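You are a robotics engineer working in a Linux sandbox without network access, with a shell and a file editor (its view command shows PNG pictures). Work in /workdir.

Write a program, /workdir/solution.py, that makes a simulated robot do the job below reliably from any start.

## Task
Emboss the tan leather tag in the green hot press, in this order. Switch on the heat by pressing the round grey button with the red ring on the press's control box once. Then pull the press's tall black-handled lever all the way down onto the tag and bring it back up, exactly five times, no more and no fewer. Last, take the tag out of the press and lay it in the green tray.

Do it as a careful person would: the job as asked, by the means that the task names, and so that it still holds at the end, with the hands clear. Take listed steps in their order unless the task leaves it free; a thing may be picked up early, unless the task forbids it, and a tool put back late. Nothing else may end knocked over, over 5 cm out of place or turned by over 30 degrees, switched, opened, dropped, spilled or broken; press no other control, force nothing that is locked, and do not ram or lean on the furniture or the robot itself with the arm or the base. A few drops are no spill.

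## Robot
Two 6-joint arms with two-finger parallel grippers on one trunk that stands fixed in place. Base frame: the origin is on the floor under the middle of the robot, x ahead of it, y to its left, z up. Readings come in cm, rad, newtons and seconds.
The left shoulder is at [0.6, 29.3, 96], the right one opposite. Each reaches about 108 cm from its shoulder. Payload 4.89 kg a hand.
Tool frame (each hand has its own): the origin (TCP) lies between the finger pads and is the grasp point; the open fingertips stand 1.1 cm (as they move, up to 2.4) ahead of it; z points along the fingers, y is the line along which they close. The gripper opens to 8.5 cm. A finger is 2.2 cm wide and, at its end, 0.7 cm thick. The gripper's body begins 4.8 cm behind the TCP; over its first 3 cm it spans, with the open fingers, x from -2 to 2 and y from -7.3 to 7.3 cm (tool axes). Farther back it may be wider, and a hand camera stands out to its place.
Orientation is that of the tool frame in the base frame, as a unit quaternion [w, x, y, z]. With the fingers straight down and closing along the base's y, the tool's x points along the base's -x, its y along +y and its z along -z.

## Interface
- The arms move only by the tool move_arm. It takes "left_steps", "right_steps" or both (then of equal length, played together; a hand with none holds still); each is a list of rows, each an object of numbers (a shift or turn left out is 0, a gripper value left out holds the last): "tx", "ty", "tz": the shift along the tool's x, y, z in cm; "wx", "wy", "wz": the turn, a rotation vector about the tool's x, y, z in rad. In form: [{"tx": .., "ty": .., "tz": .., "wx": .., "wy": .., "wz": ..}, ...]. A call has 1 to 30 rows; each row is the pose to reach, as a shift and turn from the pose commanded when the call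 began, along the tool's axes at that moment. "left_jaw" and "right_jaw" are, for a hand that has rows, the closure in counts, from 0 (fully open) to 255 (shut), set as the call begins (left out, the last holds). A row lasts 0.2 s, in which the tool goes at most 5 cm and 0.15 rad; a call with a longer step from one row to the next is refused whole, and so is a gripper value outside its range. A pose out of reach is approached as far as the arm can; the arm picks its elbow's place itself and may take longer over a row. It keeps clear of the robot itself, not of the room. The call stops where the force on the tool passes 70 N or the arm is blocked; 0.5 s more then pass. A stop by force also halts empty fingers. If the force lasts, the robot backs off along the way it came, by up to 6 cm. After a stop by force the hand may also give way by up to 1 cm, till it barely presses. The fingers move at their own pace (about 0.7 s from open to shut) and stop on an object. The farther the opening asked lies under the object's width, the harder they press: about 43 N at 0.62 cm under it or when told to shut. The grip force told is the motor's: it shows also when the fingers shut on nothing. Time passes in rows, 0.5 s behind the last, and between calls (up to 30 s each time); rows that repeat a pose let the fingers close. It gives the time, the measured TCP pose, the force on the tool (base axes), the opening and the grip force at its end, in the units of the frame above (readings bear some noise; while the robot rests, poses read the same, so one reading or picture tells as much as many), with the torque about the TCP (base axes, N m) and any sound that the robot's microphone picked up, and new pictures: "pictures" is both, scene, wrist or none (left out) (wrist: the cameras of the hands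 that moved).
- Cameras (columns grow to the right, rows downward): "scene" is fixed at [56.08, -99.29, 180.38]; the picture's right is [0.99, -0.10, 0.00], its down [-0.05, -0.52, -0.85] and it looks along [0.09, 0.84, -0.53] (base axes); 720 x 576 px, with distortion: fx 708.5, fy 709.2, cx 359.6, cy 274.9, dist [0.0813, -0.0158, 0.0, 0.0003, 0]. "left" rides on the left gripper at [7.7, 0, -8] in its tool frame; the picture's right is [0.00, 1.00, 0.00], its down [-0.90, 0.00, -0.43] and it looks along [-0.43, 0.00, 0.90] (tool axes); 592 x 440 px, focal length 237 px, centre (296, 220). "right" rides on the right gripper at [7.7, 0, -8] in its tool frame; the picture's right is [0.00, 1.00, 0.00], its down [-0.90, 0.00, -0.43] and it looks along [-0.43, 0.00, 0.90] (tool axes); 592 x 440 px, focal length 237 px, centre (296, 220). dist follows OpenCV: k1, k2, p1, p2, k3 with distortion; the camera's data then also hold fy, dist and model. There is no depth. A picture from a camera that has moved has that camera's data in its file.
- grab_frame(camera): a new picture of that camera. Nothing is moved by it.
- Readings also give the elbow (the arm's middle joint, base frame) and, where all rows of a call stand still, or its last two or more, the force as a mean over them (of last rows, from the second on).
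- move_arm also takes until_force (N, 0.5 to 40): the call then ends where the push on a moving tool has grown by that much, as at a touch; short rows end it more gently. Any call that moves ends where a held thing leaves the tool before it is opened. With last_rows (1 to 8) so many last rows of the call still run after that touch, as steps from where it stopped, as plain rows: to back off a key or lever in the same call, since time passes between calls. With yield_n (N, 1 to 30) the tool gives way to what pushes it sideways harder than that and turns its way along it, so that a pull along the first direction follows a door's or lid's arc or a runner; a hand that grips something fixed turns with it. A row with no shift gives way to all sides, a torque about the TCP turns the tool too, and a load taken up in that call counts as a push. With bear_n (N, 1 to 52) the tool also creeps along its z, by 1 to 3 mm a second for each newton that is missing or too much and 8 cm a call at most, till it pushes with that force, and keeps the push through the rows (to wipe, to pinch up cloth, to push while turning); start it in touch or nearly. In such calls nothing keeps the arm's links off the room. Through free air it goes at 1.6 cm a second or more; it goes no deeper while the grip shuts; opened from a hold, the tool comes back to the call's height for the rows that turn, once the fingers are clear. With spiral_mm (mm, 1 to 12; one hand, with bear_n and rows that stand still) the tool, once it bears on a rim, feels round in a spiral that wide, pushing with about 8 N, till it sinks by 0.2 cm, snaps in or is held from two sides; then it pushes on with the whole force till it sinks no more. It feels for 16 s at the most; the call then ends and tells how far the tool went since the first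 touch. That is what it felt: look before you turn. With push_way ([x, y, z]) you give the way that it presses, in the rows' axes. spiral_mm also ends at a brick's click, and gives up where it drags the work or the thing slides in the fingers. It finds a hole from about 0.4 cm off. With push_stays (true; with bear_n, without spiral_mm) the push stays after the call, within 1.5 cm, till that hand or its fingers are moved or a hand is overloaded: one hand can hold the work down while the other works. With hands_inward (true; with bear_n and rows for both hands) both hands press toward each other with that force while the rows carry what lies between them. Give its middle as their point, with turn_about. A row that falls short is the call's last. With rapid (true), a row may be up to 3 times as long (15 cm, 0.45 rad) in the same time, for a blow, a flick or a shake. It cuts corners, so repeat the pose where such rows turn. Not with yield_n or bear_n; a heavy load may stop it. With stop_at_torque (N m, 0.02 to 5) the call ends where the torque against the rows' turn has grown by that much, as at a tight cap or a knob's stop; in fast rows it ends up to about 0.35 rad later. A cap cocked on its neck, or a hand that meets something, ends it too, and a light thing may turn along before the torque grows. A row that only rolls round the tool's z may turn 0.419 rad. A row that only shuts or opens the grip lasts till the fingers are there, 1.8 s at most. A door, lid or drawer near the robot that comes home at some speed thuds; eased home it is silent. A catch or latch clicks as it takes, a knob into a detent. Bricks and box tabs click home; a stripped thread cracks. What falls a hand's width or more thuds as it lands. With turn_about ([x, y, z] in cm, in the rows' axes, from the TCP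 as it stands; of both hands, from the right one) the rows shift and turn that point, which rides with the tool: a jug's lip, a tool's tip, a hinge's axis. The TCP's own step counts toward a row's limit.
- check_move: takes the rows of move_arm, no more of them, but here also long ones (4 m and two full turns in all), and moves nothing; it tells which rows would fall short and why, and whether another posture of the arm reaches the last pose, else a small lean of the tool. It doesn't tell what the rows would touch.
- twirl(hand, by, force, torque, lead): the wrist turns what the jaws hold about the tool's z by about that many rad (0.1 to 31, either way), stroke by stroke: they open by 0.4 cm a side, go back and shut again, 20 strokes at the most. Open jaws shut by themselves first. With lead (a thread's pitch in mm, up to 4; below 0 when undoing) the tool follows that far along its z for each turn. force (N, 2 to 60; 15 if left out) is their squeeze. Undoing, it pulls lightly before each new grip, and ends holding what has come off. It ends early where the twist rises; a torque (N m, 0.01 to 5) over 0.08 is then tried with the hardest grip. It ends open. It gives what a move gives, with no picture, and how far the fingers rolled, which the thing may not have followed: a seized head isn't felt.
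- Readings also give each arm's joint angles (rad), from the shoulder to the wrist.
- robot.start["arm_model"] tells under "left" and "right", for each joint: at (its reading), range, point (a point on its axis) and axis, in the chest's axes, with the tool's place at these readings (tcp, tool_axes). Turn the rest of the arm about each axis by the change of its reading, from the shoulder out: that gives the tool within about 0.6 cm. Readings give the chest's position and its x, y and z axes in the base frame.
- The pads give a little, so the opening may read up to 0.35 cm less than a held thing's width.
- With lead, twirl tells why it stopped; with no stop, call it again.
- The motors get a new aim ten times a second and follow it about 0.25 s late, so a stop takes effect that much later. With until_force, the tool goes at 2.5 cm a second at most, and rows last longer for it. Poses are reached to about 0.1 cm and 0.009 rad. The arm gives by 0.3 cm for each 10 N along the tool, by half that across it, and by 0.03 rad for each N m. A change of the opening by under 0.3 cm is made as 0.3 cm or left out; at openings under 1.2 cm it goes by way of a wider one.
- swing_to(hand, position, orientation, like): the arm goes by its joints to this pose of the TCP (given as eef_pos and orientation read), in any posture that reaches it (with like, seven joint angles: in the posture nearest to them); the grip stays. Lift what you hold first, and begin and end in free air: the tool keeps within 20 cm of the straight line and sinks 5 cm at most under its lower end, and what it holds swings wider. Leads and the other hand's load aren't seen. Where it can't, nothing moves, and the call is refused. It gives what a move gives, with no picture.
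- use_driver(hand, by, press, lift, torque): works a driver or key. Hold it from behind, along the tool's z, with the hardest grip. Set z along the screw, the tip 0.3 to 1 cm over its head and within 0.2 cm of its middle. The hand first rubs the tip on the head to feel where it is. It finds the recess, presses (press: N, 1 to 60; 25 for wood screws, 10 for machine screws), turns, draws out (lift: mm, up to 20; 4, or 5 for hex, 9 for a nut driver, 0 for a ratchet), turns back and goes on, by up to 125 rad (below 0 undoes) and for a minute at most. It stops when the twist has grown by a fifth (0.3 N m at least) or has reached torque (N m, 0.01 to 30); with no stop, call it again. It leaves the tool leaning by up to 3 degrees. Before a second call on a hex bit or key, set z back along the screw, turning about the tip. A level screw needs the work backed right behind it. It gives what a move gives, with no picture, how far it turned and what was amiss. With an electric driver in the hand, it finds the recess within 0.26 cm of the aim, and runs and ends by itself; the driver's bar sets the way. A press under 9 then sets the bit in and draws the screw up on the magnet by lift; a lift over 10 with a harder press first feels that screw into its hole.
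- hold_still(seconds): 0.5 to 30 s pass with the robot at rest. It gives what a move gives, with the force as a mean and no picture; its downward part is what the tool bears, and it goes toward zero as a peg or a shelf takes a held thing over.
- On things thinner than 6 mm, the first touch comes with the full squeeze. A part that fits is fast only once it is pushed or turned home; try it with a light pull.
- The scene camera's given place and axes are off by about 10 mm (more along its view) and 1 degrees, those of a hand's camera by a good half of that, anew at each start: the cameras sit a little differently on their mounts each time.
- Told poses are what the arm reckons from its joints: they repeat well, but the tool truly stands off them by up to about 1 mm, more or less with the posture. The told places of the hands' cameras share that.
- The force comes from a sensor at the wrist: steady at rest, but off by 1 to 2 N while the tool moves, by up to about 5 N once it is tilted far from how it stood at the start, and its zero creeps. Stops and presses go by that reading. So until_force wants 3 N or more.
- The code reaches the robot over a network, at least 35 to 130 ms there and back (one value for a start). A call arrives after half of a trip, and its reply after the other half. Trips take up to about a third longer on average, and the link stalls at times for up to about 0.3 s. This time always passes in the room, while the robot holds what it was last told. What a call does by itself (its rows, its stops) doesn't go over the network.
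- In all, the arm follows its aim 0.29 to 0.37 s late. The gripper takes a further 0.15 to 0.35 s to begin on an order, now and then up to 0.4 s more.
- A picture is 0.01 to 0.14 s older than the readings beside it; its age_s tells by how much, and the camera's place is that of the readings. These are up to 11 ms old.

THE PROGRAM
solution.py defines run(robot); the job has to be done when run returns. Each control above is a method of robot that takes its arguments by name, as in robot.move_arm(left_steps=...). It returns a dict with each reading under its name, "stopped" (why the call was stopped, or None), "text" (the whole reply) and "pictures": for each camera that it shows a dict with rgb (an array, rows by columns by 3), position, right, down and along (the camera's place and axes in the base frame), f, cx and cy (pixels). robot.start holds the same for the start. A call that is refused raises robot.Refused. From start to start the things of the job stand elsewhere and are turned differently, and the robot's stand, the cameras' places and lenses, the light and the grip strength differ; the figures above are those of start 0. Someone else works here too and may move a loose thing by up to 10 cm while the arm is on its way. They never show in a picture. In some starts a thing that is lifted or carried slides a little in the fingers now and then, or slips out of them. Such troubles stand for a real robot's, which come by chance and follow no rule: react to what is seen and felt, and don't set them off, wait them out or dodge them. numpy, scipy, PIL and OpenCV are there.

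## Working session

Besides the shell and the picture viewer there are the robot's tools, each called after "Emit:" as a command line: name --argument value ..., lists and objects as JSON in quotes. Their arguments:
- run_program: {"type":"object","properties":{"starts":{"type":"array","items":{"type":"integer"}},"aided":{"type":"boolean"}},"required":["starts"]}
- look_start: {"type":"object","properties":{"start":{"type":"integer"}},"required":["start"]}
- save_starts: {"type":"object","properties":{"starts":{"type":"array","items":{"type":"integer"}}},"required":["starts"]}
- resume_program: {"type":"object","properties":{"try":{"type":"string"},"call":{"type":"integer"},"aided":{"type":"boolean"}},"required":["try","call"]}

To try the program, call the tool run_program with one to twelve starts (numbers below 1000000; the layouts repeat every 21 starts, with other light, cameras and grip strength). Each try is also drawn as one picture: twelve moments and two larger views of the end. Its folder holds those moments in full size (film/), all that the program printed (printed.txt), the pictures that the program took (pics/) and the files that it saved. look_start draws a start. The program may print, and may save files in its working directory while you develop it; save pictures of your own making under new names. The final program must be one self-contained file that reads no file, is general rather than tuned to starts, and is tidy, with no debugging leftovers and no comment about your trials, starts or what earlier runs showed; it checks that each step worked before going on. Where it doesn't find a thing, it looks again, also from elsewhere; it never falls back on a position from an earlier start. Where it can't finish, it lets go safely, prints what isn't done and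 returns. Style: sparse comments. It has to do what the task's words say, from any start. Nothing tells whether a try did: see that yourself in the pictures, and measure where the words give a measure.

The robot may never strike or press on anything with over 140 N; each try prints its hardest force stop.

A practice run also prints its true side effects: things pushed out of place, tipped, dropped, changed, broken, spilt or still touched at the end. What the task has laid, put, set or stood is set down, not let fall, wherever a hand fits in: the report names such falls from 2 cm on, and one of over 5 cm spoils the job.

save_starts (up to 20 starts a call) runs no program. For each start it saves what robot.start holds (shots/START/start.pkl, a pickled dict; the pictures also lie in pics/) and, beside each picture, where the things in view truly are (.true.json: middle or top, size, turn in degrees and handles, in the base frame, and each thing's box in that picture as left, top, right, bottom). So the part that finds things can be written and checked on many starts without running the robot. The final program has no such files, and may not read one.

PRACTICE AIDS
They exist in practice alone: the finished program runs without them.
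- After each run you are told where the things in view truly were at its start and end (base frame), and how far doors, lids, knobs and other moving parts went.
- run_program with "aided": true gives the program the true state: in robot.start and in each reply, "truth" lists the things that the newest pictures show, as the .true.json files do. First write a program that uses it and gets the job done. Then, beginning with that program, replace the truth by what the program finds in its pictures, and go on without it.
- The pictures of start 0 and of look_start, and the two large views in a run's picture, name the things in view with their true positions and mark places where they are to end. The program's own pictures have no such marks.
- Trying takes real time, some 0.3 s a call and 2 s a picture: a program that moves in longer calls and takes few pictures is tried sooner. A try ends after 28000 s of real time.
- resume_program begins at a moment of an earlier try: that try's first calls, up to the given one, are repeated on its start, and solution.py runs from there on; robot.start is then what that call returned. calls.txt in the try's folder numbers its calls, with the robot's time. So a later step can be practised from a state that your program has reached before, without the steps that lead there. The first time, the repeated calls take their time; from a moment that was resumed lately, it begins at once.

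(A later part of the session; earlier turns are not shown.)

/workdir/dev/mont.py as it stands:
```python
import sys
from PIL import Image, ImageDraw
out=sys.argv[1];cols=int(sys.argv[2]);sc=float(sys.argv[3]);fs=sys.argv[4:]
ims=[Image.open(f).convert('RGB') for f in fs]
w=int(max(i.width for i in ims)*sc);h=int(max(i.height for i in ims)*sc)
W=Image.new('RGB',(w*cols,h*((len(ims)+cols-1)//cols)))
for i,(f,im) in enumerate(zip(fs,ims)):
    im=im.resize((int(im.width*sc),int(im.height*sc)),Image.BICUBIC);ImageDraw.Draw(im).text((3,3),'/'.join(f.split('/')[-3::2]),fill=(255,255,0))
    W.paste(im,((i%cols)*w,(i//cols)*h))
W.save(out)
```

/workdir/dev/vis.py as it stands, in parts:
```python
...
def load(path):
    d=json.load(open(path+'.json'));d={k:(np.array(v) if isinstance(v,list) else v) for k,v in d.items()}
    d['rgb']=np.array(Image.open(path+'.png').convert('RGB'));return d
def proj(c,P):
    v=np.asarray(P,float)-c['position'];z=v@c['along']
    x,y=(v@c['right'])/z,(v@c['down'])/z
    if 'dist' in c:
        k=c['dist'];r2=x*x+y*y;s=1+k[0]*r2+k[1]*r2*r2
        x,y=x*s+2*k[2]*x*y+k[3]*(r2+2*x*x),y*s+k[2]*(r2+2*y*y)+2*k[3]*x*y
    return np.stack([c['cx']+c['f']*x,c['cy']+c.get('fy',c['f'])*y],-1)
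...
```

```bash
cd /workdir; cat dev/e2.py dev/e3.py; ls runs/006_start0 runs/006_start0/pics; cat runs/006_start0/calls.txt | head -60
```

```text
def lever(piv,ang,r,az=(50,65),el=(20,20)):
    a=np.radians(ang-13);u=np.array([-np.sin(a),0,np.cos(a)]);n=np.array([np.cos(a),0,np.sin(a)])
    t=ang/90;z=aim(az[0]+(az[1]-az[0])*t,-(el[0]+(el[1]-el[0])*t))[:,2]
    return np.array(piv)+r*u,frame(z,u)
def run(robot):
    L=Arm(robot,'left');A=Arm(robot,'right')
    piv=np.array(tr(robot.start,'lever')['pivot']);b=piv+[-3.1,-19.5,-25.5]
    swing(A,[55,-35,115],aim(0,35),[0.1,0.3,1.6,0.2,-1.6,0])
    swing(L,[55,30,115],aim(-30,15),[0.1,0.3,1.6,0.2,-1.6,0])
    R=aim(0,30);tip=R@[1.1,0,2.4]
    A.go(b-tip+[-10,0,5],R,jaw=255,pictures='wrist')
    A.go(b-tip+[-1.5,0,0],R);A.go(b-tip+[-1.5,0,0],R,pictures='wrist');A.show();brief(A.r)
    for x in np.arange(-0.3,0.61,0.1):
        A.go(b-tip+[x,0,0],R);A.show(f'{x:.1f}');brief(A.r)
        if A.F[0]<-12:break
    robot.grab_frame(camera='right')
    A.go(b-tip+[-3,0,0],R,pictures='wrist');A.show();brief(A.r)
    A.go(b-tip+[-10,0,5],R,pictures='wrist');A.show();print(tr(A.r,'switch'))
    robot.hold_still(seconds=5);robot.grab_frame(camera='right')
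    A.go([62,-25,105],aim(10,20),jaw=0)
    p,R=lever(piv,0,22)
    A.go(p-18*R[:,2]+[-3,0,0],R,pictures='both');A.show()
    A.go(p-8*R[:,2],R,pictures='wrist');A.show()
    A.go(p,R,dl=2,pictures='wrist');A.show()
    for j in (140,150,160,170,180):
        A.go(p,R,jaw=j);A.go(p,R);A.show(j);print(A.r['right_finger_force'])
    A.go(p,R,jaw=140,pictures='both')
    for ang in list(range(5,85,5))+list(np.arange(82,99,1.)):
        A.go(*lever(piv,ang,22),pictures='wrist' if ang%15==0 else 'none');A.show(ang);brief(A.r);print(tr(A.r,'lever'))
        if np.linalg.norm(A.F)>50 or A.r['stopped']:break
    robot.grab_frame(camera='scene');r=robot.grab_frame(camera='left');print(r.get('truth'))
    for ang in list(range(85,5,-10))+[2,0,-1,-2,-3,-4,-5]:
        A.go(*lever(piv,ang,22),pictures='wrist' if ang%15==0 else 'none');A.show(ang);brief(A.r);print(tr(A.r,'lever'))
        if ang<10 and (np.linalg.norm(A.F)>20 or A.r['stopped']):break
    A.go(p,R,jaw=0)
    A.go(p-12*R[:,2],R,pictures='both');print(tr(A.r,'lever'))
    robot.hold_still(seconds=5);r=robot.grab_frame(camera='left');print(r.get('truth'))
def jaw(w): return int(round(255*(1-w/8.5)))
def tag(robot):
    for c in('left','scene'):
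        t=tr(robot.grab_frame(camera=c),'leather')
        if t: print('TAG',t);return t
def run(robot):
    L=Arm(robot,'left');A=Arm(robot,'right')
    o=np.array(tr(robot.start,'lever')['pivot'])+[-4,-5,-26.4]
    swing(A,o+[-30,-22,32],aim(20,15),[0.1,0.3,1.6,0.2,-1.6,0]);robot.grab_frame(camera='right')
    swing(L,o+[-30,28,32],aim(-30,20),[0.1,0.3,1.6,0.2,-1.6,0]);robot.grab_frame(camera='left')
    for p,R in[([-22,-6,13],aim(0,5)),([-17,-17,14],aim(35,30,35)),([-13,-14,14],aim(0,40,-35)),([-11,-14.5,5],aim(0,30))]:
        A.go(o+p,R,pictures='wrist');A.show()
    A.go(o+[-30,-30,25],aim(10,20))
    for p,R in[([-22,12,14],aim(-25,8)),([-14,14,12],aim(-50,25,-35)),([-17,2,10],aim(-5,30,35)),([-12,3,5],aim(-15,25)),([-16,3,0.5],aim(-15,-5))][:4]:
        L.go(o+p,R,pictures='wrist');L.show()
    t=tag(robot);c=np.array(t['centre']);c[2]=78.4
    w=1.5;R=aim(-10,27);off=R@[-1.1,0,tipz(w)];pt=c+[-0.8,0,0]
    L.go(pt-off+[-7,1,1],R,jaw=jaw(w));L.go(pt-off+[0,0,0.8],R,dl=2,pictures='wrist');L.show()
    L.go(pt-off+[0,0,-0.8],R,dl=0.15,until_force=4);L.show('touch');brief(L.r);print('tip',L.p+L.R@[-1.1,0,tipz(w)])
    p0=L.p+off;d=o[:2]+[-3.3,0]-c[:2];ps=[]
    for k in np.linspace(0.1,1,12):
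        Rk=rotv([0,0,-0.5*k])@R
        ps.append((p0+np.r_[d*k,0]-Rk@[-1.1,0,tipz(w)],Rk))
    L.play(ps,bear_n=6,push_way=[float(v) for v in L.R.T@[0,0,-1]],pictures='wrist');L.show('drag');brief(L.r)
    L.go(L.p+[0,0,1.2]);L.go(L.p+[-6,3,1.5],jaw=0)
    t=tag(robot);c=np.array(t['centre']);c[2]=78.1
    yaw=(t['yaw']+120)%180-120;az=np.clip(yaw,-70,0);w=5.6
    p,R=grasp(c,yaw,az,30,0,1.2,w);h=np.r_[R[:2,2],0]
    L.go(p-6*h+[0,0,1.2],R,jaw=jaw(w));L.go(p+[0,0,0.8],R,dl=2,pictures='wrist')
    L.go(p+[0,0,-0.8],R,dl=0.15,until_force=4);L.show('touch');brief(L.r);print('tip',L.p+L.R@[-1.1,0,tipz(w)])
    p1=L.p+[0,0,0.1];L.go(p1,R);L.show()
    L.play([(p1,R)]*5,jaw=jaw(3.9),pictures='wrist');L.show('grip');print(L.r['left_finger_force']);brief(L.r)
    L.go(p1+[0,0,1.2],R,dl=0.5,pictures='wrist');L.show('lift');print(tr(L.r,'leather'))
    L.go(p1-9*h+[0,0,1.2],R,dl=2,pictures='both');L.show('out');print(tr(L.r,'leather'))
    tray=[x for x in robot.start['truth'] if 'top' in x][0];print(tray)
    R2=aim(-15,35);pp=np.array(tray['top'])+[-1.2,0.3,0]-R2@[-1.1,0,tipz(4.4)]
    L.go(L.p+[-3,8,0.5],R2,dl=2);L.go(pp+[0,0,4.5],R2,dl=2,pictures='both');L.show('over');print(tr(L.r,'leather'))
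    L.go(pp+[0,0,1.2],R2,dl=1);L.go(pp+[0,0,-0.5],R2,dl=0.15,until_force=4,pictures='wrist');L.show('touch');brief(L.r);print(tr(L.r,'leather'),L.p+L.R@[-1.1,0,tipz(4.4)])
    L.play([(L.p+[0,0,0.15],R2)]*4,jaw=jaw(6));L.go(L.p+[0,0,5]);L.go(L.p+[-8,0,6],pictures='both');print(tr(L.r,'leather'))
runs/006_start0:
calls.txt
film
film.png
pics
printed.txt
solution.py

runs/006_start0/pics:
000_left.json
000_left.png
000_right.json
000_right.png
000_scene.json
000_scene.png
002_right.json
002_right.png
005_left.json
005_left.png
006_right.json
006_right.png
007_right.json
007_right.png
008_right.json
008_right.png
010_right.json
010_right.png
012_left.json
012_left.png
014_left.json
014_left.png
015_left.json
015_left.png
016_left.json
016_left.png
018_left.json
018_left.png
019_left.json
019_left.png
024_left.json
024_left.png
025_left.json
025_left.png
1 3.8 s swing_to
2 3.9 s grab_frame
3 7.3 s swing_to
4 7.4 s grab_frame
5 9.4 s move_arm
6 11.7 s move_arm
7 14.2 s move_arm
8 16.0 s move_arm
9 18.3 s move_arm
10 20.3 s move_arm
11 22.4 s move_arm
12 25.0 s move_arm
13 26.8 s move_arm
14 30.2 s move_arm
15 32.3 s move_arm
16 36.2 s move_arm
17 37.4 s move_arm
18 39.5 s move_arm
19 41.3 s move_arm
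```

```bash
cd /workdir; P=runs/006_start0/pics; python dev/mont.py dev/a.png 4 0.8 $P/000_scene.png $P/000_left.png $P/000_right.png $P/002_right.png $P/005_left.png $P/006_right.png $P/007_right.png $P/008_right.png $P/010_right.png $P/012_left.png $P/014_left.png $P/015_left.png $P/016_left.png $P/018_left.png $P/019_left.png $P/024_left.png;  python dev/mont.py dev/b.png 2 1.6 $P/018_left.png $P/019_left.png $P/016_left.png $P/025_left.png
```

```text
(no output)
```

View /workdir/dev/a.png

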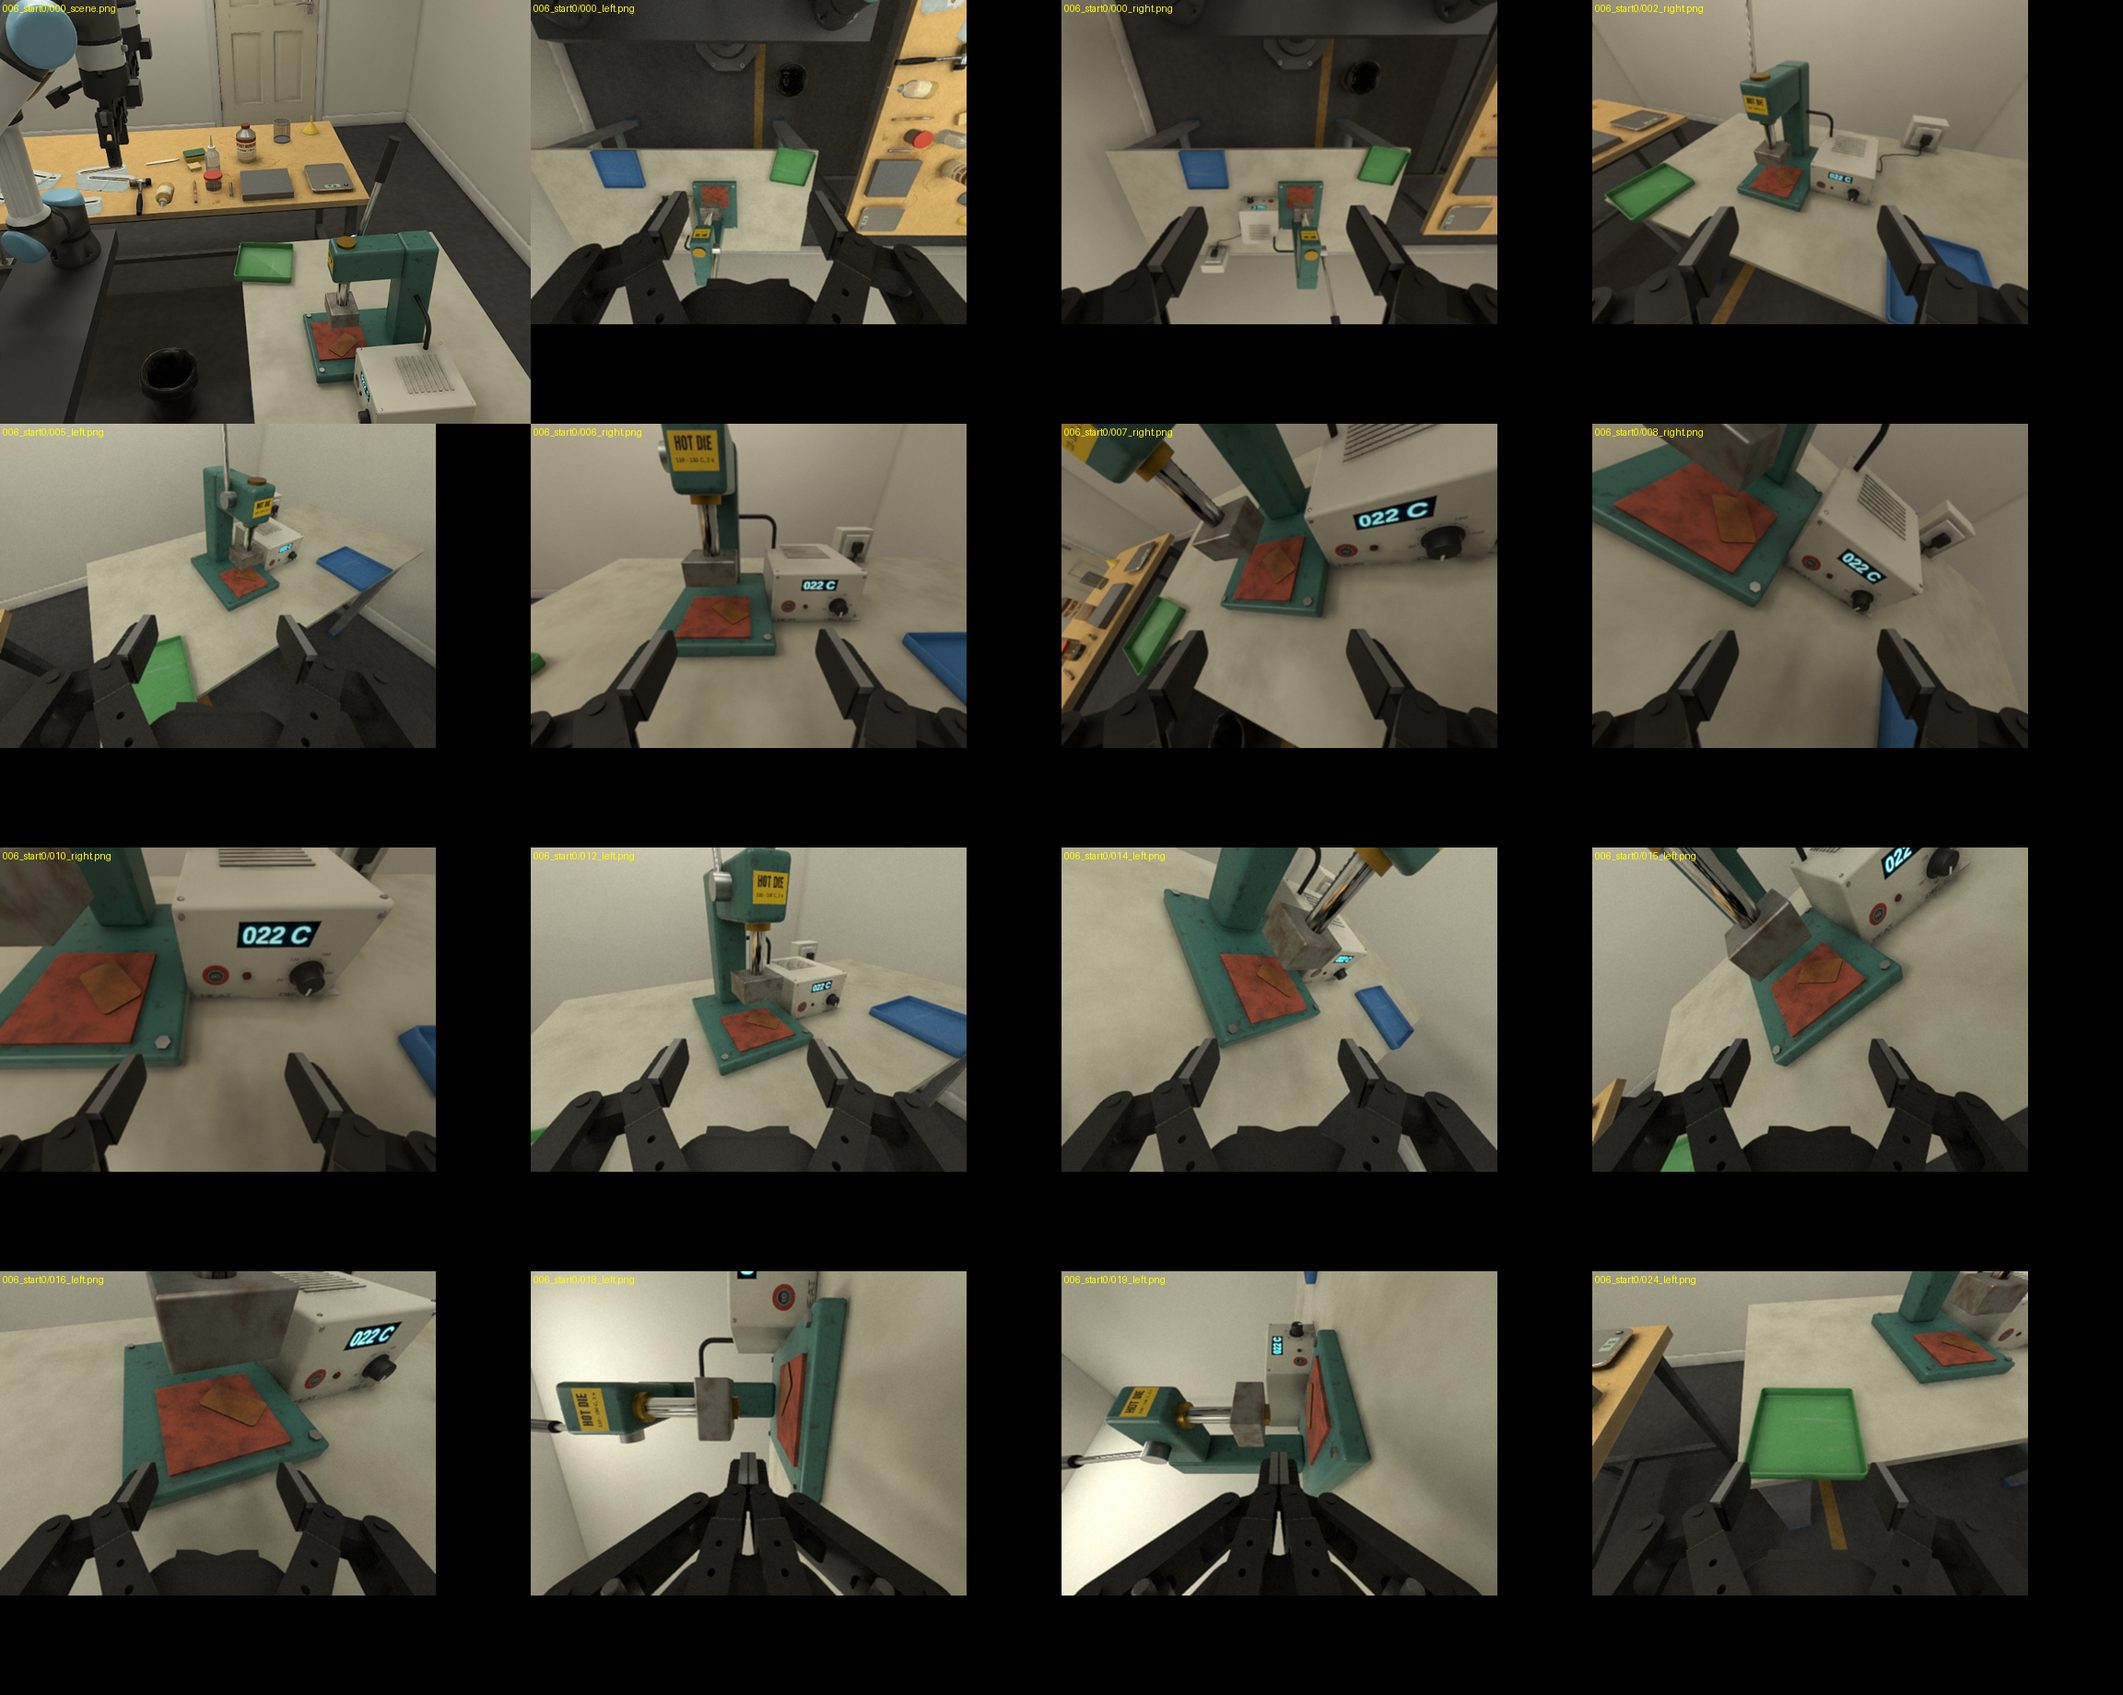

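View /workdir/dev/b.png

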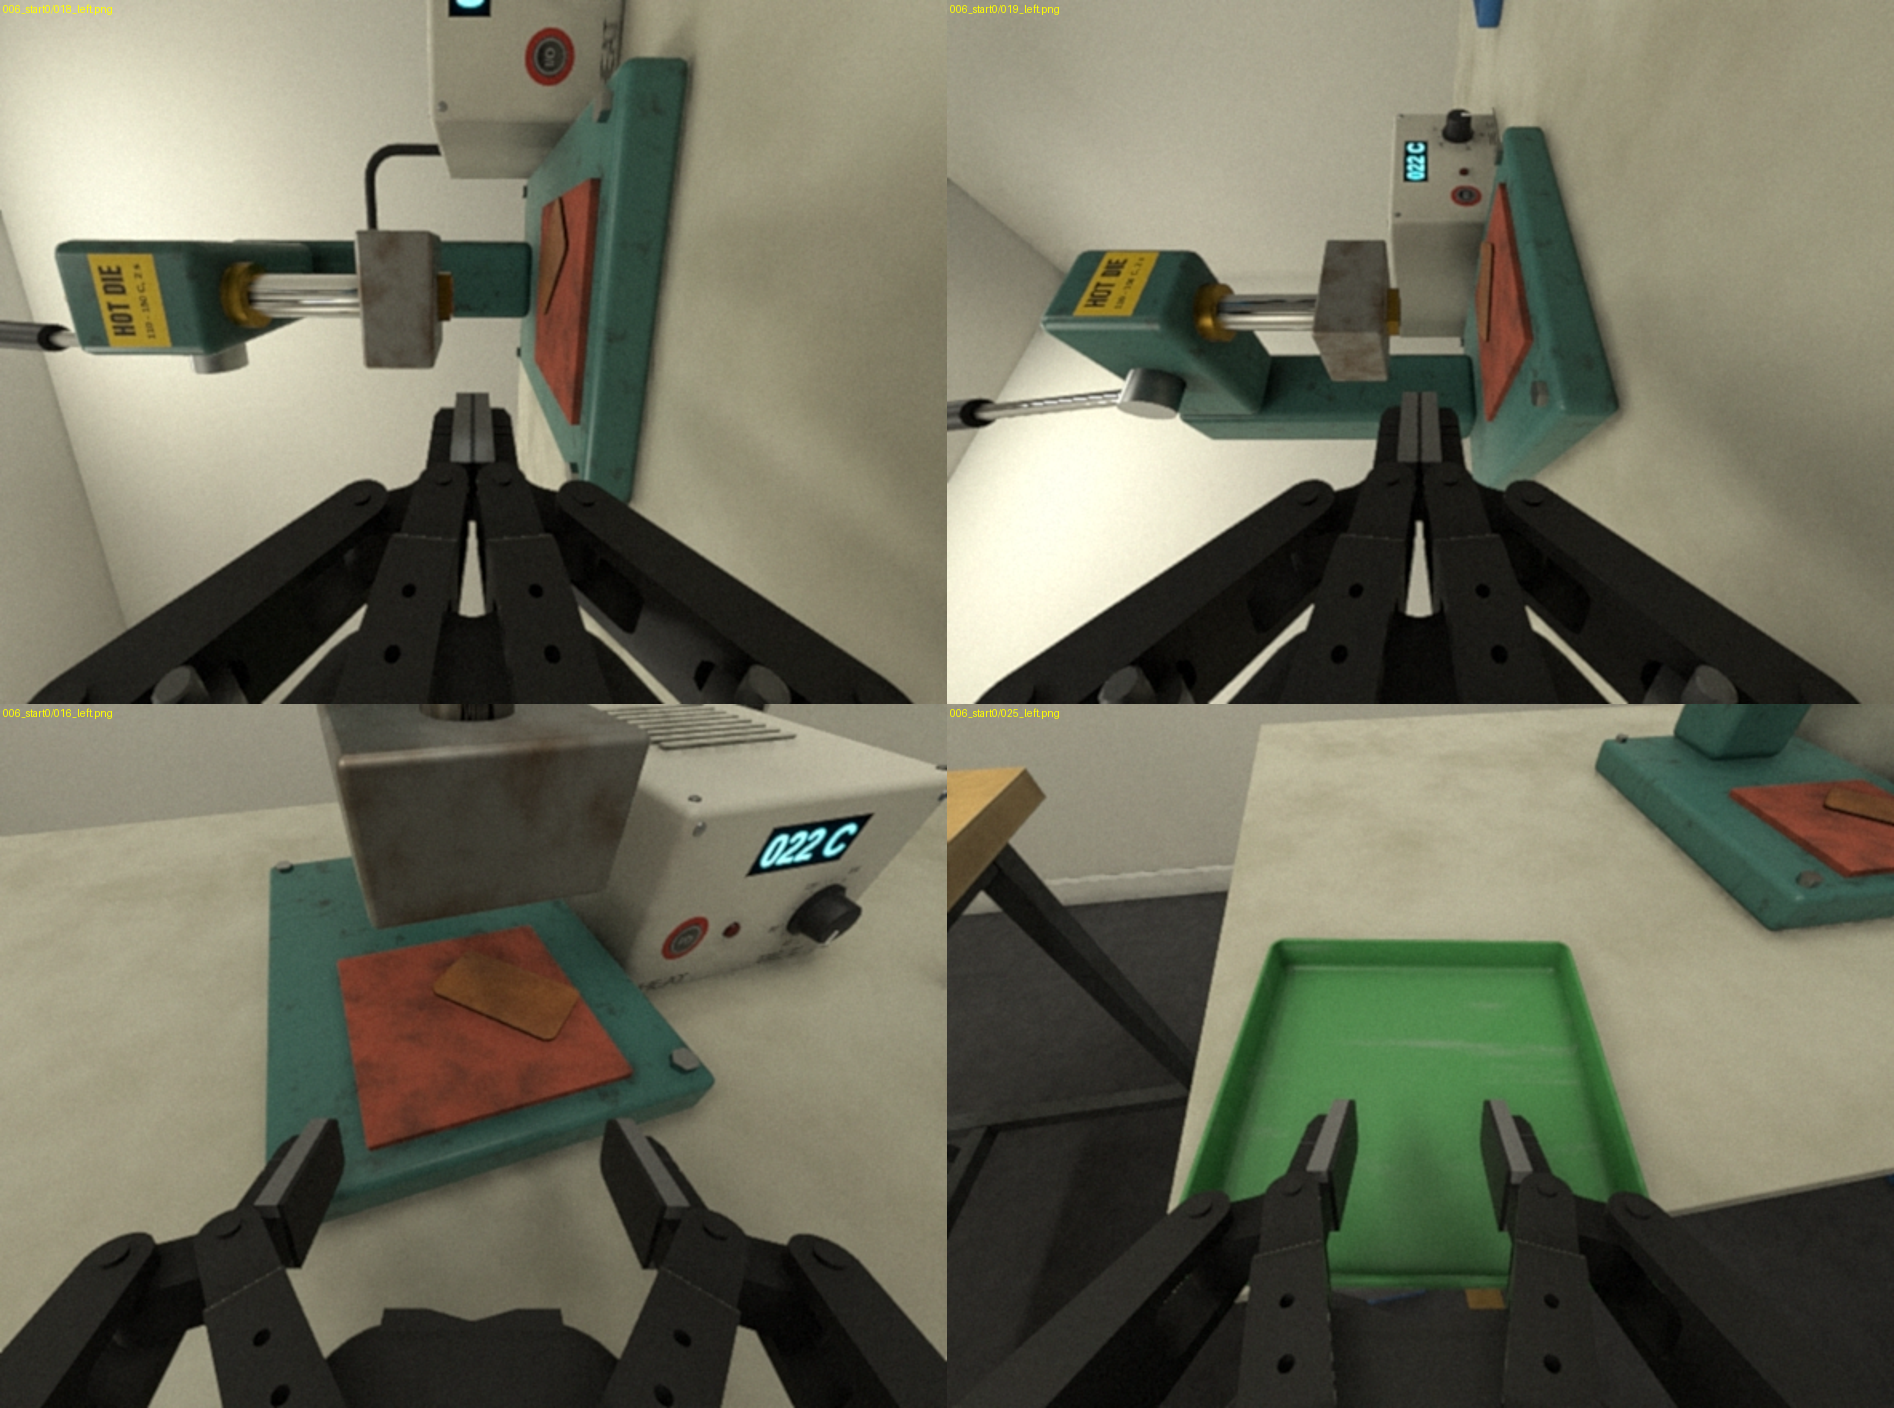

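```bash
cd /workdir; cat dev/tab.py | head -30; python - <<'E'
import json,glob,numpy as np
for s in range(21):
    T={}
    for f in glob.glob(f'shots/{s}/pics/*.true.json'):
        d=json.load(open(f)); d=d if isinstance(d,list) else d.get('things',d)
        for t in d: T[t['name']]=t
    if s==0: print(T)
    tag=[t for k,t in T.items() if 'leather' in k][0];lv=[t for k,t in T.items() if 'lever' in k][0]
    o=np.array(lv['pivot'])-[4,5,26.4];c=np.array(tag['centre'])-o;y=np.radians(tag['yaw'])
    X,Y=np.meshgrid(np.linspace(-1,1,21),np.linspace(-1.6,1.6,33));u=(X-c[0])*np.cos(y)+(Y-c[1])*np.sin(y);v=-(X-c[0])*np.sin(y)+(Y-c[1])*np.cos(y)
    tr=[t for k,t in T.items() if 'top' in t]
    print(s,o[1],c.round(1)[:2],round(tag['yaw']),'cover',((abs(u)<3.8)&(abs(v)<2.2)).mean().round(2),[(t['top'],t.get('yaw')) for t in tr][:1])
E
ls runs/004_start1/pics | grep png | tr '\n' ' '; cat runs/004_start1/calls.txt | tr '\n' ';' | cut -c1-2500
```

```text
import json,pickle,numpy as np
for s in range(40):
    T={}
    for c in ['scene','left','right']:
        for t in json.load(open(f'shots/{s}/pics/000_{c}.true.json'))['things']: T[t['name']]=t
    sw=T.get('heat switch of the press');lv=T.get('press lever');tg=T.get('tan leather tag');tr=T.get('tray for finished tags')
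    print(s,'sw',sw and (sw['centre'],sw['axis']),'piv',lv and (lv['pivot'],lv['axis'],lv['handles']),'| tag',tg and (tg['centre'],tg['size'],tg['yaw'],tg['tilt']),'| tray',tr and (tr['top'],tr['size'],tr['yaw']), [k for k in T if k not in('heat switch of the press','press lever','tan leather tag','tray for finished tags')])
for s in range(40):
    d=pickle.load(open(f'shots/{s}/start.pkl','rb'))
    print(s,d['left_eef_pos'],d['right_eef_pos'],d['chest position'],d['pictures']['scene']['position'],d['pictures']['scene']['f'],d['pictures']['left']['f'],d['pictures']['left']['rgb'].shape, d['pictures']['left'].get('dist'),d['left_orientation'])
{'heat switch of the press': {'name': 'heat switch of the press', 'centre': [83.0, -16.5, 79.0], 'handles': [[82.9, -16.5, 79.0]], 'moves': 'slides', 'axis': [1.0, 0.0, 0.0], 'now': -0.0, 'shut_open': [0.0, 0.2]}, 'press lever': {'name': 'press lever', 'centre': [88.8, 3.0, 116.6], 'handles': [[91.3, 3.0, 127.4]], 'moves': 'turns', 'axis': [0.0, -1.0, 0.0], 'pivot': [86.0, 3.0, 104.5], 'now': -0.0, 'shut_open': [0.0, 90.0], 'box': [245, 330, 259, 377]}, 'tan leather tag': {'name': 'tan leather tag', 'centre': [82.5, -4.4, 78.3], 'size': [7.6, 4.4, 0.3], 'yaw': -138.0, 'tilt': 0, 'foot_top_z': [78.1, 78.4], 'box': [233, 260, 255, 274]}, 'tray for finished tags': {'name': 'tray for finished tags', 'top': [65.9, 35.7, 74.8], 'size': [16.4, 16.4], 'yaw': -10.0}}
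0 -2.0 [ 0.5 -2.4] -138 cover 0.53 [([65.9, 35.7, 74.8], -10.0)]
1 -7.0 [1.3 1.5] -158 cover 0.92 [([74.7, 25.0, 74.8], -108.0)]
2 -7.0 [ 1.  -2.5] -138 cover 0.37 [([82.0, 31.1, 74.8], 126.0)]
3 -12.0 [ 0.4 -2.4] 91 cover 0.92 [([90.8, 19.7, 74.8], 108.0)]
4 -7.0 [2.5 0.8] -140 cover 0.89 [([68.7, 22.4, 74.8], 79.0)]
5 -7.0 [ 0.9 -1.1] 23 cover 0.77 [([67.2, 14.2, 74.8], 85.0)]
6 -7.0 [0.5 3.3] -176 cover 0.18 [([88.6, 15.5, 74.8], -179.0)]
7 -7.0 [0.9 3.5] 103 cover 0.54 [([94.3, 34.3, 74.8], 99.0)]
8 -12.0 [ 1.2 -3.1] 130 cover 0.7 [([77.5, 18.5, 74.8], -41.0)]
9 -7.0 [-2.5 -2.8] 178 cover 0.29 [([75.5, 26.6, 74.8], 96.0)]
10 -2.0 [2.5 0.6] 161 cover 0.76 [([77.2, 30.9, 74.8], -163.0)]
11 -7.0 [-2.4 -0.4] 71 cover 0.53 [([75.4, 34.6, 74.8], -89.0)]
12 -7.0 [ 3.1 -1.1] 144 cover 0.72 [([87.5, 23.9, 74.8], -77.0)]
13 -7.0 [-3.2  3.4] -102 cover 0.0 [([76.2, 15.8, 74.8], 171.0)]
14 -12.0 [-2.1 -2.3] -47 cover 0.14 [([76.6, 14.0, 74.8], 8.0)]
15 -7.0 [-1.8  3.3] 148 cover 0.53 [([80.7, 18.5, 74.8], 153.0)]
16 -12.0 [ 2.3 -1.9] -136 cover 0.2 [([89.8, 19.0, 74.8], 123.0)]
17 -2.0 [ 2.7 -1.4] -129 cover 0.17 [([68.9, 23.7, 74.8], -28.0)]
18 -12.0 [3.4 0.7] -69 cover 0.03 [([103.4, 23.2, 74.8], 150.0)]
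19 -7.0 [ 0.7 -1.9] 156 cover 0.75 [([87.4, 33.4, 74.8], 9.0)]
20 -12.0 [2.6 2.8] 2 cover 0.34 [([81.3, 13.1, 74.8], -105.0)]
000_left.png 000_right.png 000_scene.png 004_right.png 006_right.png 017_right.png 018_right.png 019_right.png 022_right.png 024_right.png 024_scene.png 025_right.png 026_right.png 039_right.png 039_scene.png 042_right.png 045_right.png 049_right.png 052_right.png 056_right.png 067_right.png 070_scene.png 071_left.png 073_right.png 076_right.png 080_right.png 082_right.png 089_right.png 089_scene.png 092_left.png 1 4.1 s swing_to;2 7.4 s swing_to;3 10.0 s move_arm;4 11.2 s move_arm;5 12.1 s move_arm;6 12.9 s move_arm;7 13.7 s move_arm;8 14.5 s move_arm;9 15.3 s move_arm;10 16.2 s move_arm;11 17.0 s move_arm;12 17.8 s move_arm;13 18.6 s move_arm;14 18.7 s grab_frame;15 19.5 s move_arm;16 20.8 s move_arm;17 26.3 s hold_still;18 26.4 s grab_frame;19 28.4 s move_arm;20 30.9 s move_arm;21 32.5 s move_arm;22 34.1 s move_arm;23 35.6 s move_arm;24 36.4 s move_arm;25 37.8 s move_arm;26 38.6 s move_arm;27 40.0 s move_arm;28 40.9 s move_arm;29 42.3 s move_arm;30 43.1 s move_arm;31 44.5 s move_arm;32 45.3 s move_arm;33 46.7 s move_arm;34 47.5 s move_arm;35 48.4 s move_arm;36 49.2 s move_arm;37 50.0 s move_arm;38 50.9 s move_arm;39 51.7 s move_arm;40 52.5 s move_arm;41 53.3 s move_arm;42 54.1 s move_arm;43 55.0 s move_arm;44 55.8 s move_arm;45 56.6 s move_arm;46 57.5 s move_arm;47 58.3 s move_arm;48 59.1 s move_arm;49 59.9 s move_arm;50 60.8 s move_arm;51 61.6 s move_arm;52 62.5 s move_arm;53 63.3 s move_arm;54 64.2 s move_arm;55 65.1 s move_arm;56 65.9 s move_arm;57 66.7 s move_arm;58 68.1 s move_arm;59 69.7 s move_arm;60 69.8 s grab_frame;61 69.8 s grab_frame;62 70.7 s move_arm;63 71.7 s move_arm;64 72.7 s move_arm;65 74.3 s move_arm;66 75.3 s move_arm;67 76.4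 s move_arm;68 77.4 s move_arm;69 78.4 s move_arm;70 79.4 s move_arm;71 80.3 s move_arm;72 81.1 s move_arm;73 81.9 s move_arm;74 82.8 s move_arm;75 83.8 s move_arm;76 85.3 s move_arm;77 86.7 s move_arm;78 92.3 s hold_still;79 92.4 s grab_frame;
```

```bash
cd /workdir; P=runs/004_start1/pics; python dev/mont.py dev/a.png 3 1.0 $P/006_right.png $P/017_right.png $P/018_right.png $P/019_right.png $P/022_right.png $P/071_left.png $P/092_left.png $P/025_right.png $P/026_right.png
```

```text
(no output)
```

View /workdir/dev/a.png

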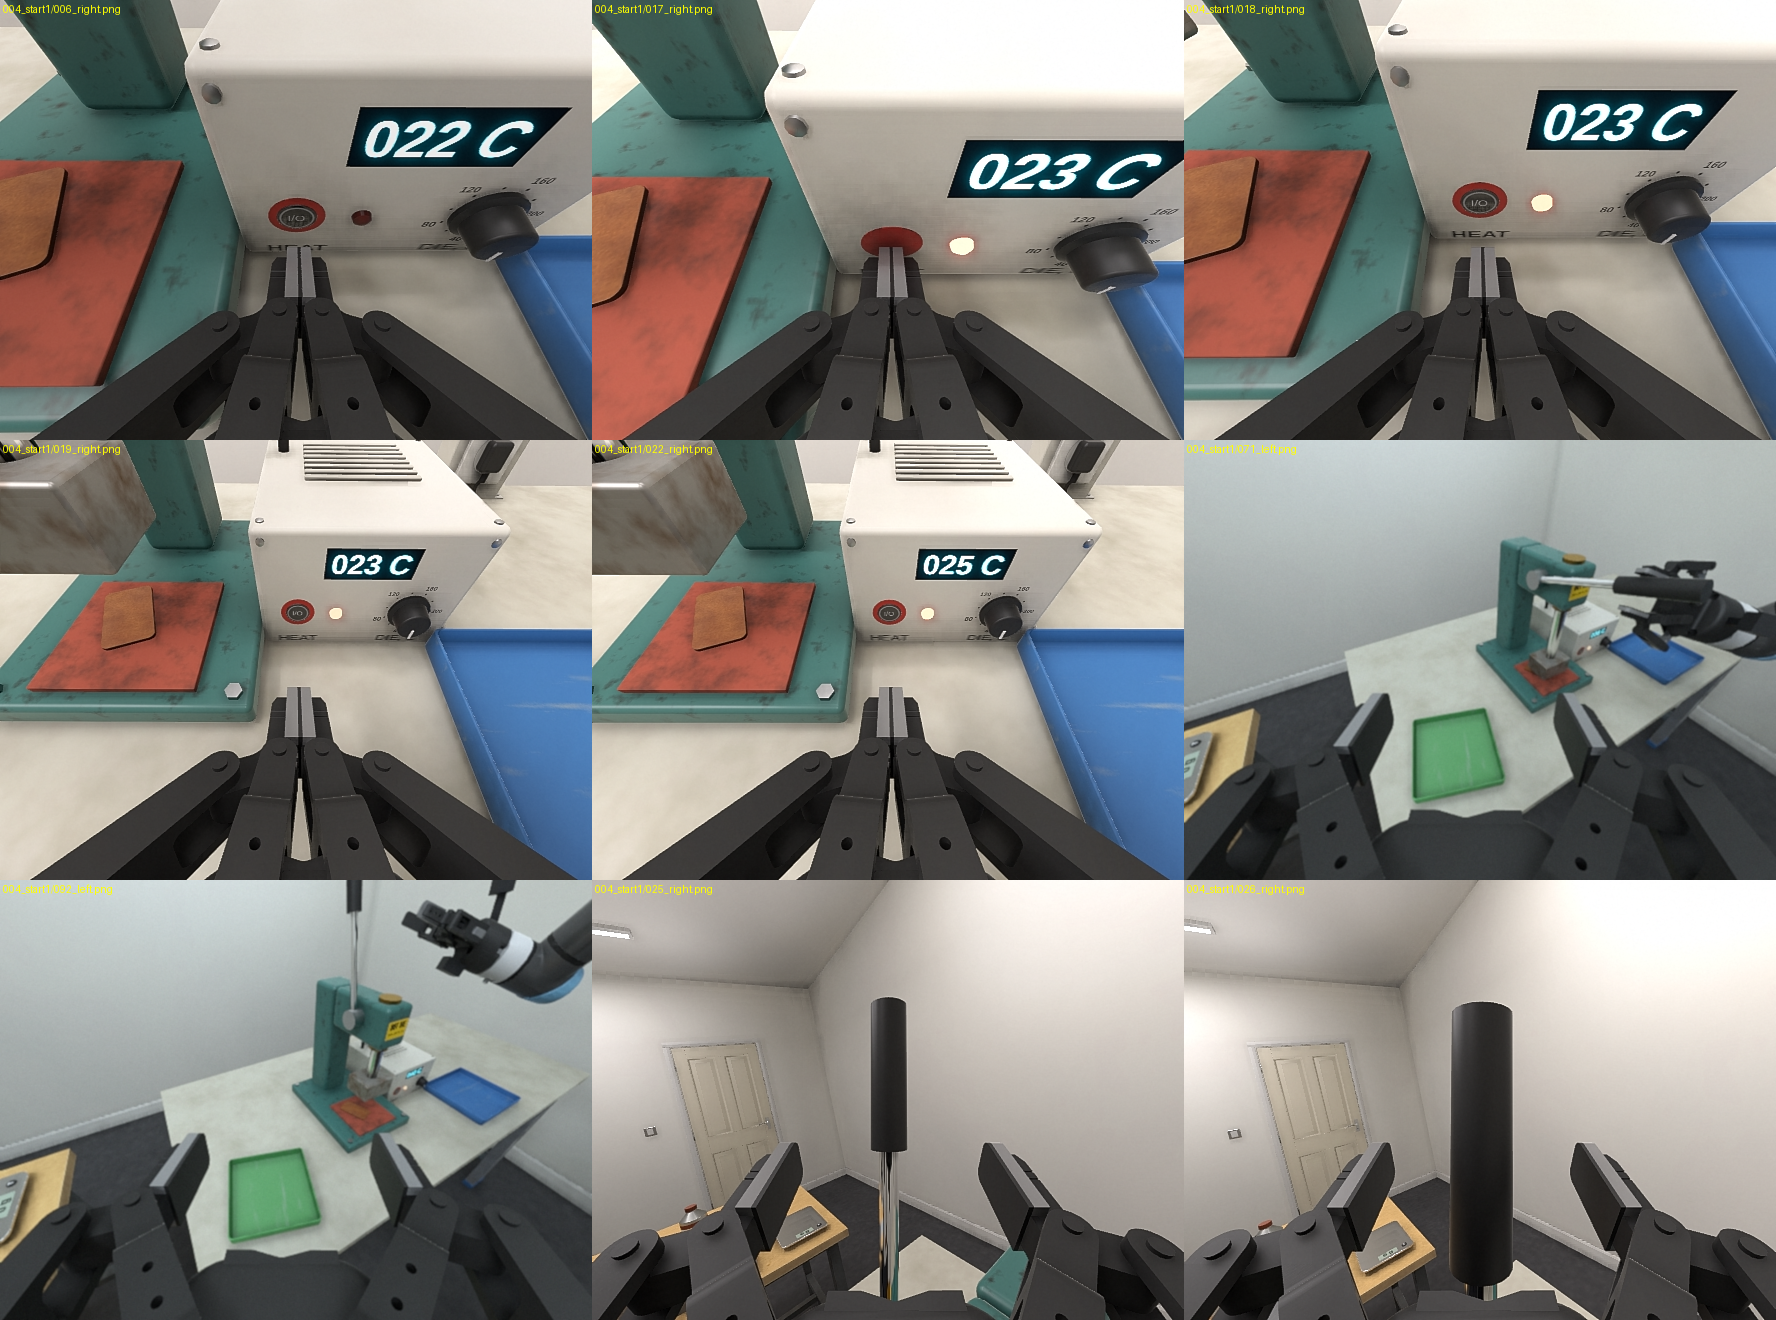

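```bash
cd /workdir; cat > dev/truth.py <<'E'
import json,glob,numpy as np
def truth(s):
    T={}
    for f in glob.glob(f'/workdir/shots/{s%21}/pics/*.true.json'):
        for t in json.load(open(f))['things']: T[t['name']]=t
    o=np.array(T['press lever']['pivot'])-[4,5,26.4]
    return o,T['tan leather tag'],T['tray for finished tags']
E
python - <<'E'
import sys;sys.path.insert(0,'dev')
from vis import *;from truth import *;import pickle
ks=set()
for s in range(40):
    d=pickle.load(open(f'shots/{s}/start.pkl','rb'))
    ks|={(k,tuple(sorted(v)),v['rgb'].shape) for k,v in d['pictures'].items()}
print(ks); print([round(pickle.load(open(f'shots/{s}/start.pkl','rb'))['pictures']['left']['f']) for s in range(40)])
print({k:v for k,v in d['pictures']['left'].items() if k!='rgb'})
def hsv(c,P):
    uv=proj(c,np.array(P,float)).round().astype(int);ok=(uv[:,0]>=0)&(uv[:,0]<c['rgb'].shape[1])&(uv[:,1]>=0)&(uv[:,1]<c['rgb'].shape[0]);uv=uv[ok]
    if not len(uv):return '   -   '
    m=np.median(c['rgb'][uv[:,1],uv[:,0]],0).astype(np.float32);h=cv2.cvtColor(m[None,None],cv2.COLOR_RGB2HSV)[0,0]
    return f'{h[0]:3.0f} {h[1]:.2f} {h[2]:3.0f}'
g=np.array([(a,b,0) for a in np.linspace(-1,1,5) for b in np.linspace(-1,1,5)])
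print('        pad         | tag          | base        | table       | label   | tray')
for s in(0,3,4,7,8,9,11,12,13,18,20,38):
    o,tag,tray=truth(s)
    fs=sorted(glob.glob(f'runs/006_start{s}/pics/*_left.png'));fr=sorted(glob.glob(f'runs/006_start{s}/pics/*_right.png'))
    for a,b,c in((fs[5],fs[2],fs[1]),(fr[5],fr[2],fr[1])):
        a,b,c=[load(x[:-4]) for x in(a,b,c)]
        print(f'{s:2d}',hsv(a,o+g*5.5),'|',hsv(a,tag['centre']+g),'|',hsv(a,o+[0,-8.5,-.4]+g*[4,.8,0]),'|',hsv(a,o+[-11,-5,-3.6]+g),'|',hsv(b,o+[-3.5,0,26]+g[:,[2,0,1]]*1.6),'|',hsv(c,tray['top']+g*5))
E
```

```text
{('right', ('age_s', 'along', 'cx', 'cy', 'down', 'f', 'position', 'rgb', 'right'), (440, 592, 3)), ('scene', ('age_s', 'along', 'cx', 'cy', 'dist', 'down', 'f', 'fy', 'model', 'position', 'rgb', 'right'), (576, 720, 3)), ('left', ('age_s', 'along', 'cx', 'cy', 'down', 'f', 'position', 'rgb', 'right'), (440, 592, 3))}
[237, 237, 237, 237, 237, 237, 237, 237, 237, 237, 237, 237, 237, 237, 237, 237, 237, 237, 237, 237, 237, 237, 237, 237, 237, 237, 237, 237, 237, 237, 237, 237, 237, 237, 237, 237, 237, 237, 237, 237]
{'position': array([ 29.57,  10.58, 149.1 ]), 'right': array([2.e-04, 1.e+00, 1.e-03]), 'down': array([ 9.039e-01, -7.000e-04,  4.276e-01]), 'along': array([ 4.276e-01,  8.000e-04, -9.039e-01]), 'f': 236.6, 'cx': 296.0, 'cy': 220.0, 'age_s': 0.047}
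        pad         | tag          | base        | table       | label   | tray
 0  14 0.65 109 |  25 0.65  94 | 159 0.40  73 |  60 0.23  26 |  49 0.79 151 | 117 0.42 139
 0  17 0.67 103 |  24 0.67  89 | 151 0.37  63 |  38 0.30  27 |  47 0.85 132 | 110 0.44 124
 3  12 0.62 117 |  23 0.60 103 | 161 0.35  80 |  30 0.15  39 |  47 0.80 155 | 116 0.41 145
 3  16 0.61 106 |  22 0.64 107 | 159 0.32  81 |  38 0.24  33 |  44 0.80 132 | 115 0.45 137
 4  14 0.62  99 |  22 0.66  87 |  14 0.59 105 |  46 0.17 120 | 142 0.37  65 | 120 0.40 122
 4  14 0.59 100 |  25 0.60  94 | 167 0.41  66 |  75 0.14  28 |  50 0.82 130 | 124 0.45 130
 7  14 0.59 121 |  25 0.62 125 | 162 0.38  89 |  60 0.15  34 |  63 0.69  77 | 122 0.44 148
 7  13 0.64 110 |  23 0.63 106 | 158 0.34  70 |  34 0.22  32 |  46 0.84 125 | 116 0.45 125
 8  12 0.62 117 |  22 0.62 103 | 164 0.36  75 |  36 0.16  32 |  48 0.83 151 | 119 0.38 128
 8  13 0.63 111 |  23 0.65  94 | 163 0.35  71 |  40 0.20  30 |  49 0.80 112 | 117 0.43 129
 9  13 0.62  95 |  24 0.64 104 | 160 0.35  68 |  48 0.19  27 |  45 0.71 140 | 118 0.42 119
 9  12 0.58 105 |  23 0.61 112 | 174 0.42  77 |  80 0.12  26 |  43 0.67 106 | 126 0.45 127
11  11 0.58 108 |  25 0.64 109 | 167 0.30  77 |  47 0.14 133 |  46 0.79 111 |  30 0.04  46
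11  16 0.61 107 |  23 0.66 116 | 158 0.32  74 |  26 0.18  38 |  43 0.77 150 | 116 0.45 121
12  15 0.57 122 |  26 0.58 108 | 165 0.39  93 |  60 0.15  33 |  48 0.77 137 | 120 0.41 150
12  18 0.50 103 |  22 0.60 107 | 161 0.35  83 |  75 0.09  46 |  56 0.54  95 | 121 0.45 143
13  12 0.62 126 |  23 0.64 133 | 163 0.35  91 |  48 0.17  30 |  48 0.80 193 | 118 0.40 139
13  12 0.63 145 |  23 0.64 154 | 162 0.33 102 |  40 0.22  41 |  46 0.82 198 | 118 0.44 172
18  16 0.58 103 |  25 0.66 107 | 162 0.38  72 |  40 0.19  32 |  53 0.52  83 | 118 0.43 137
18  14 0.58 122 |  24 0.59 120 | 166 0.35  82 |  36 0.09  53 |  51 0.79 151 | 120 0.43 148
20  13 0.60 130 |  22 0.62 131 | 168 0.30  87 |  60 0.12  34 |  45 0.79 157 | 122 0.38 170
20  12 0.57 154 |  22 0.55 155 | 170 0.37 111 |  48 0.11  46 |  52 0.79 156 | 125 0.44 176
38  14 0.64 110 |  26 0.63  86 | 158 0.39  77 |  40 0.19  31 |  48 0.79 110 | 115 0.40 152
38  11 0.61 112 |  23 0.58  89 | 159 0.37  70 |  45 0.14  29 |  47 0.75 146 | 121 0.42 136
```

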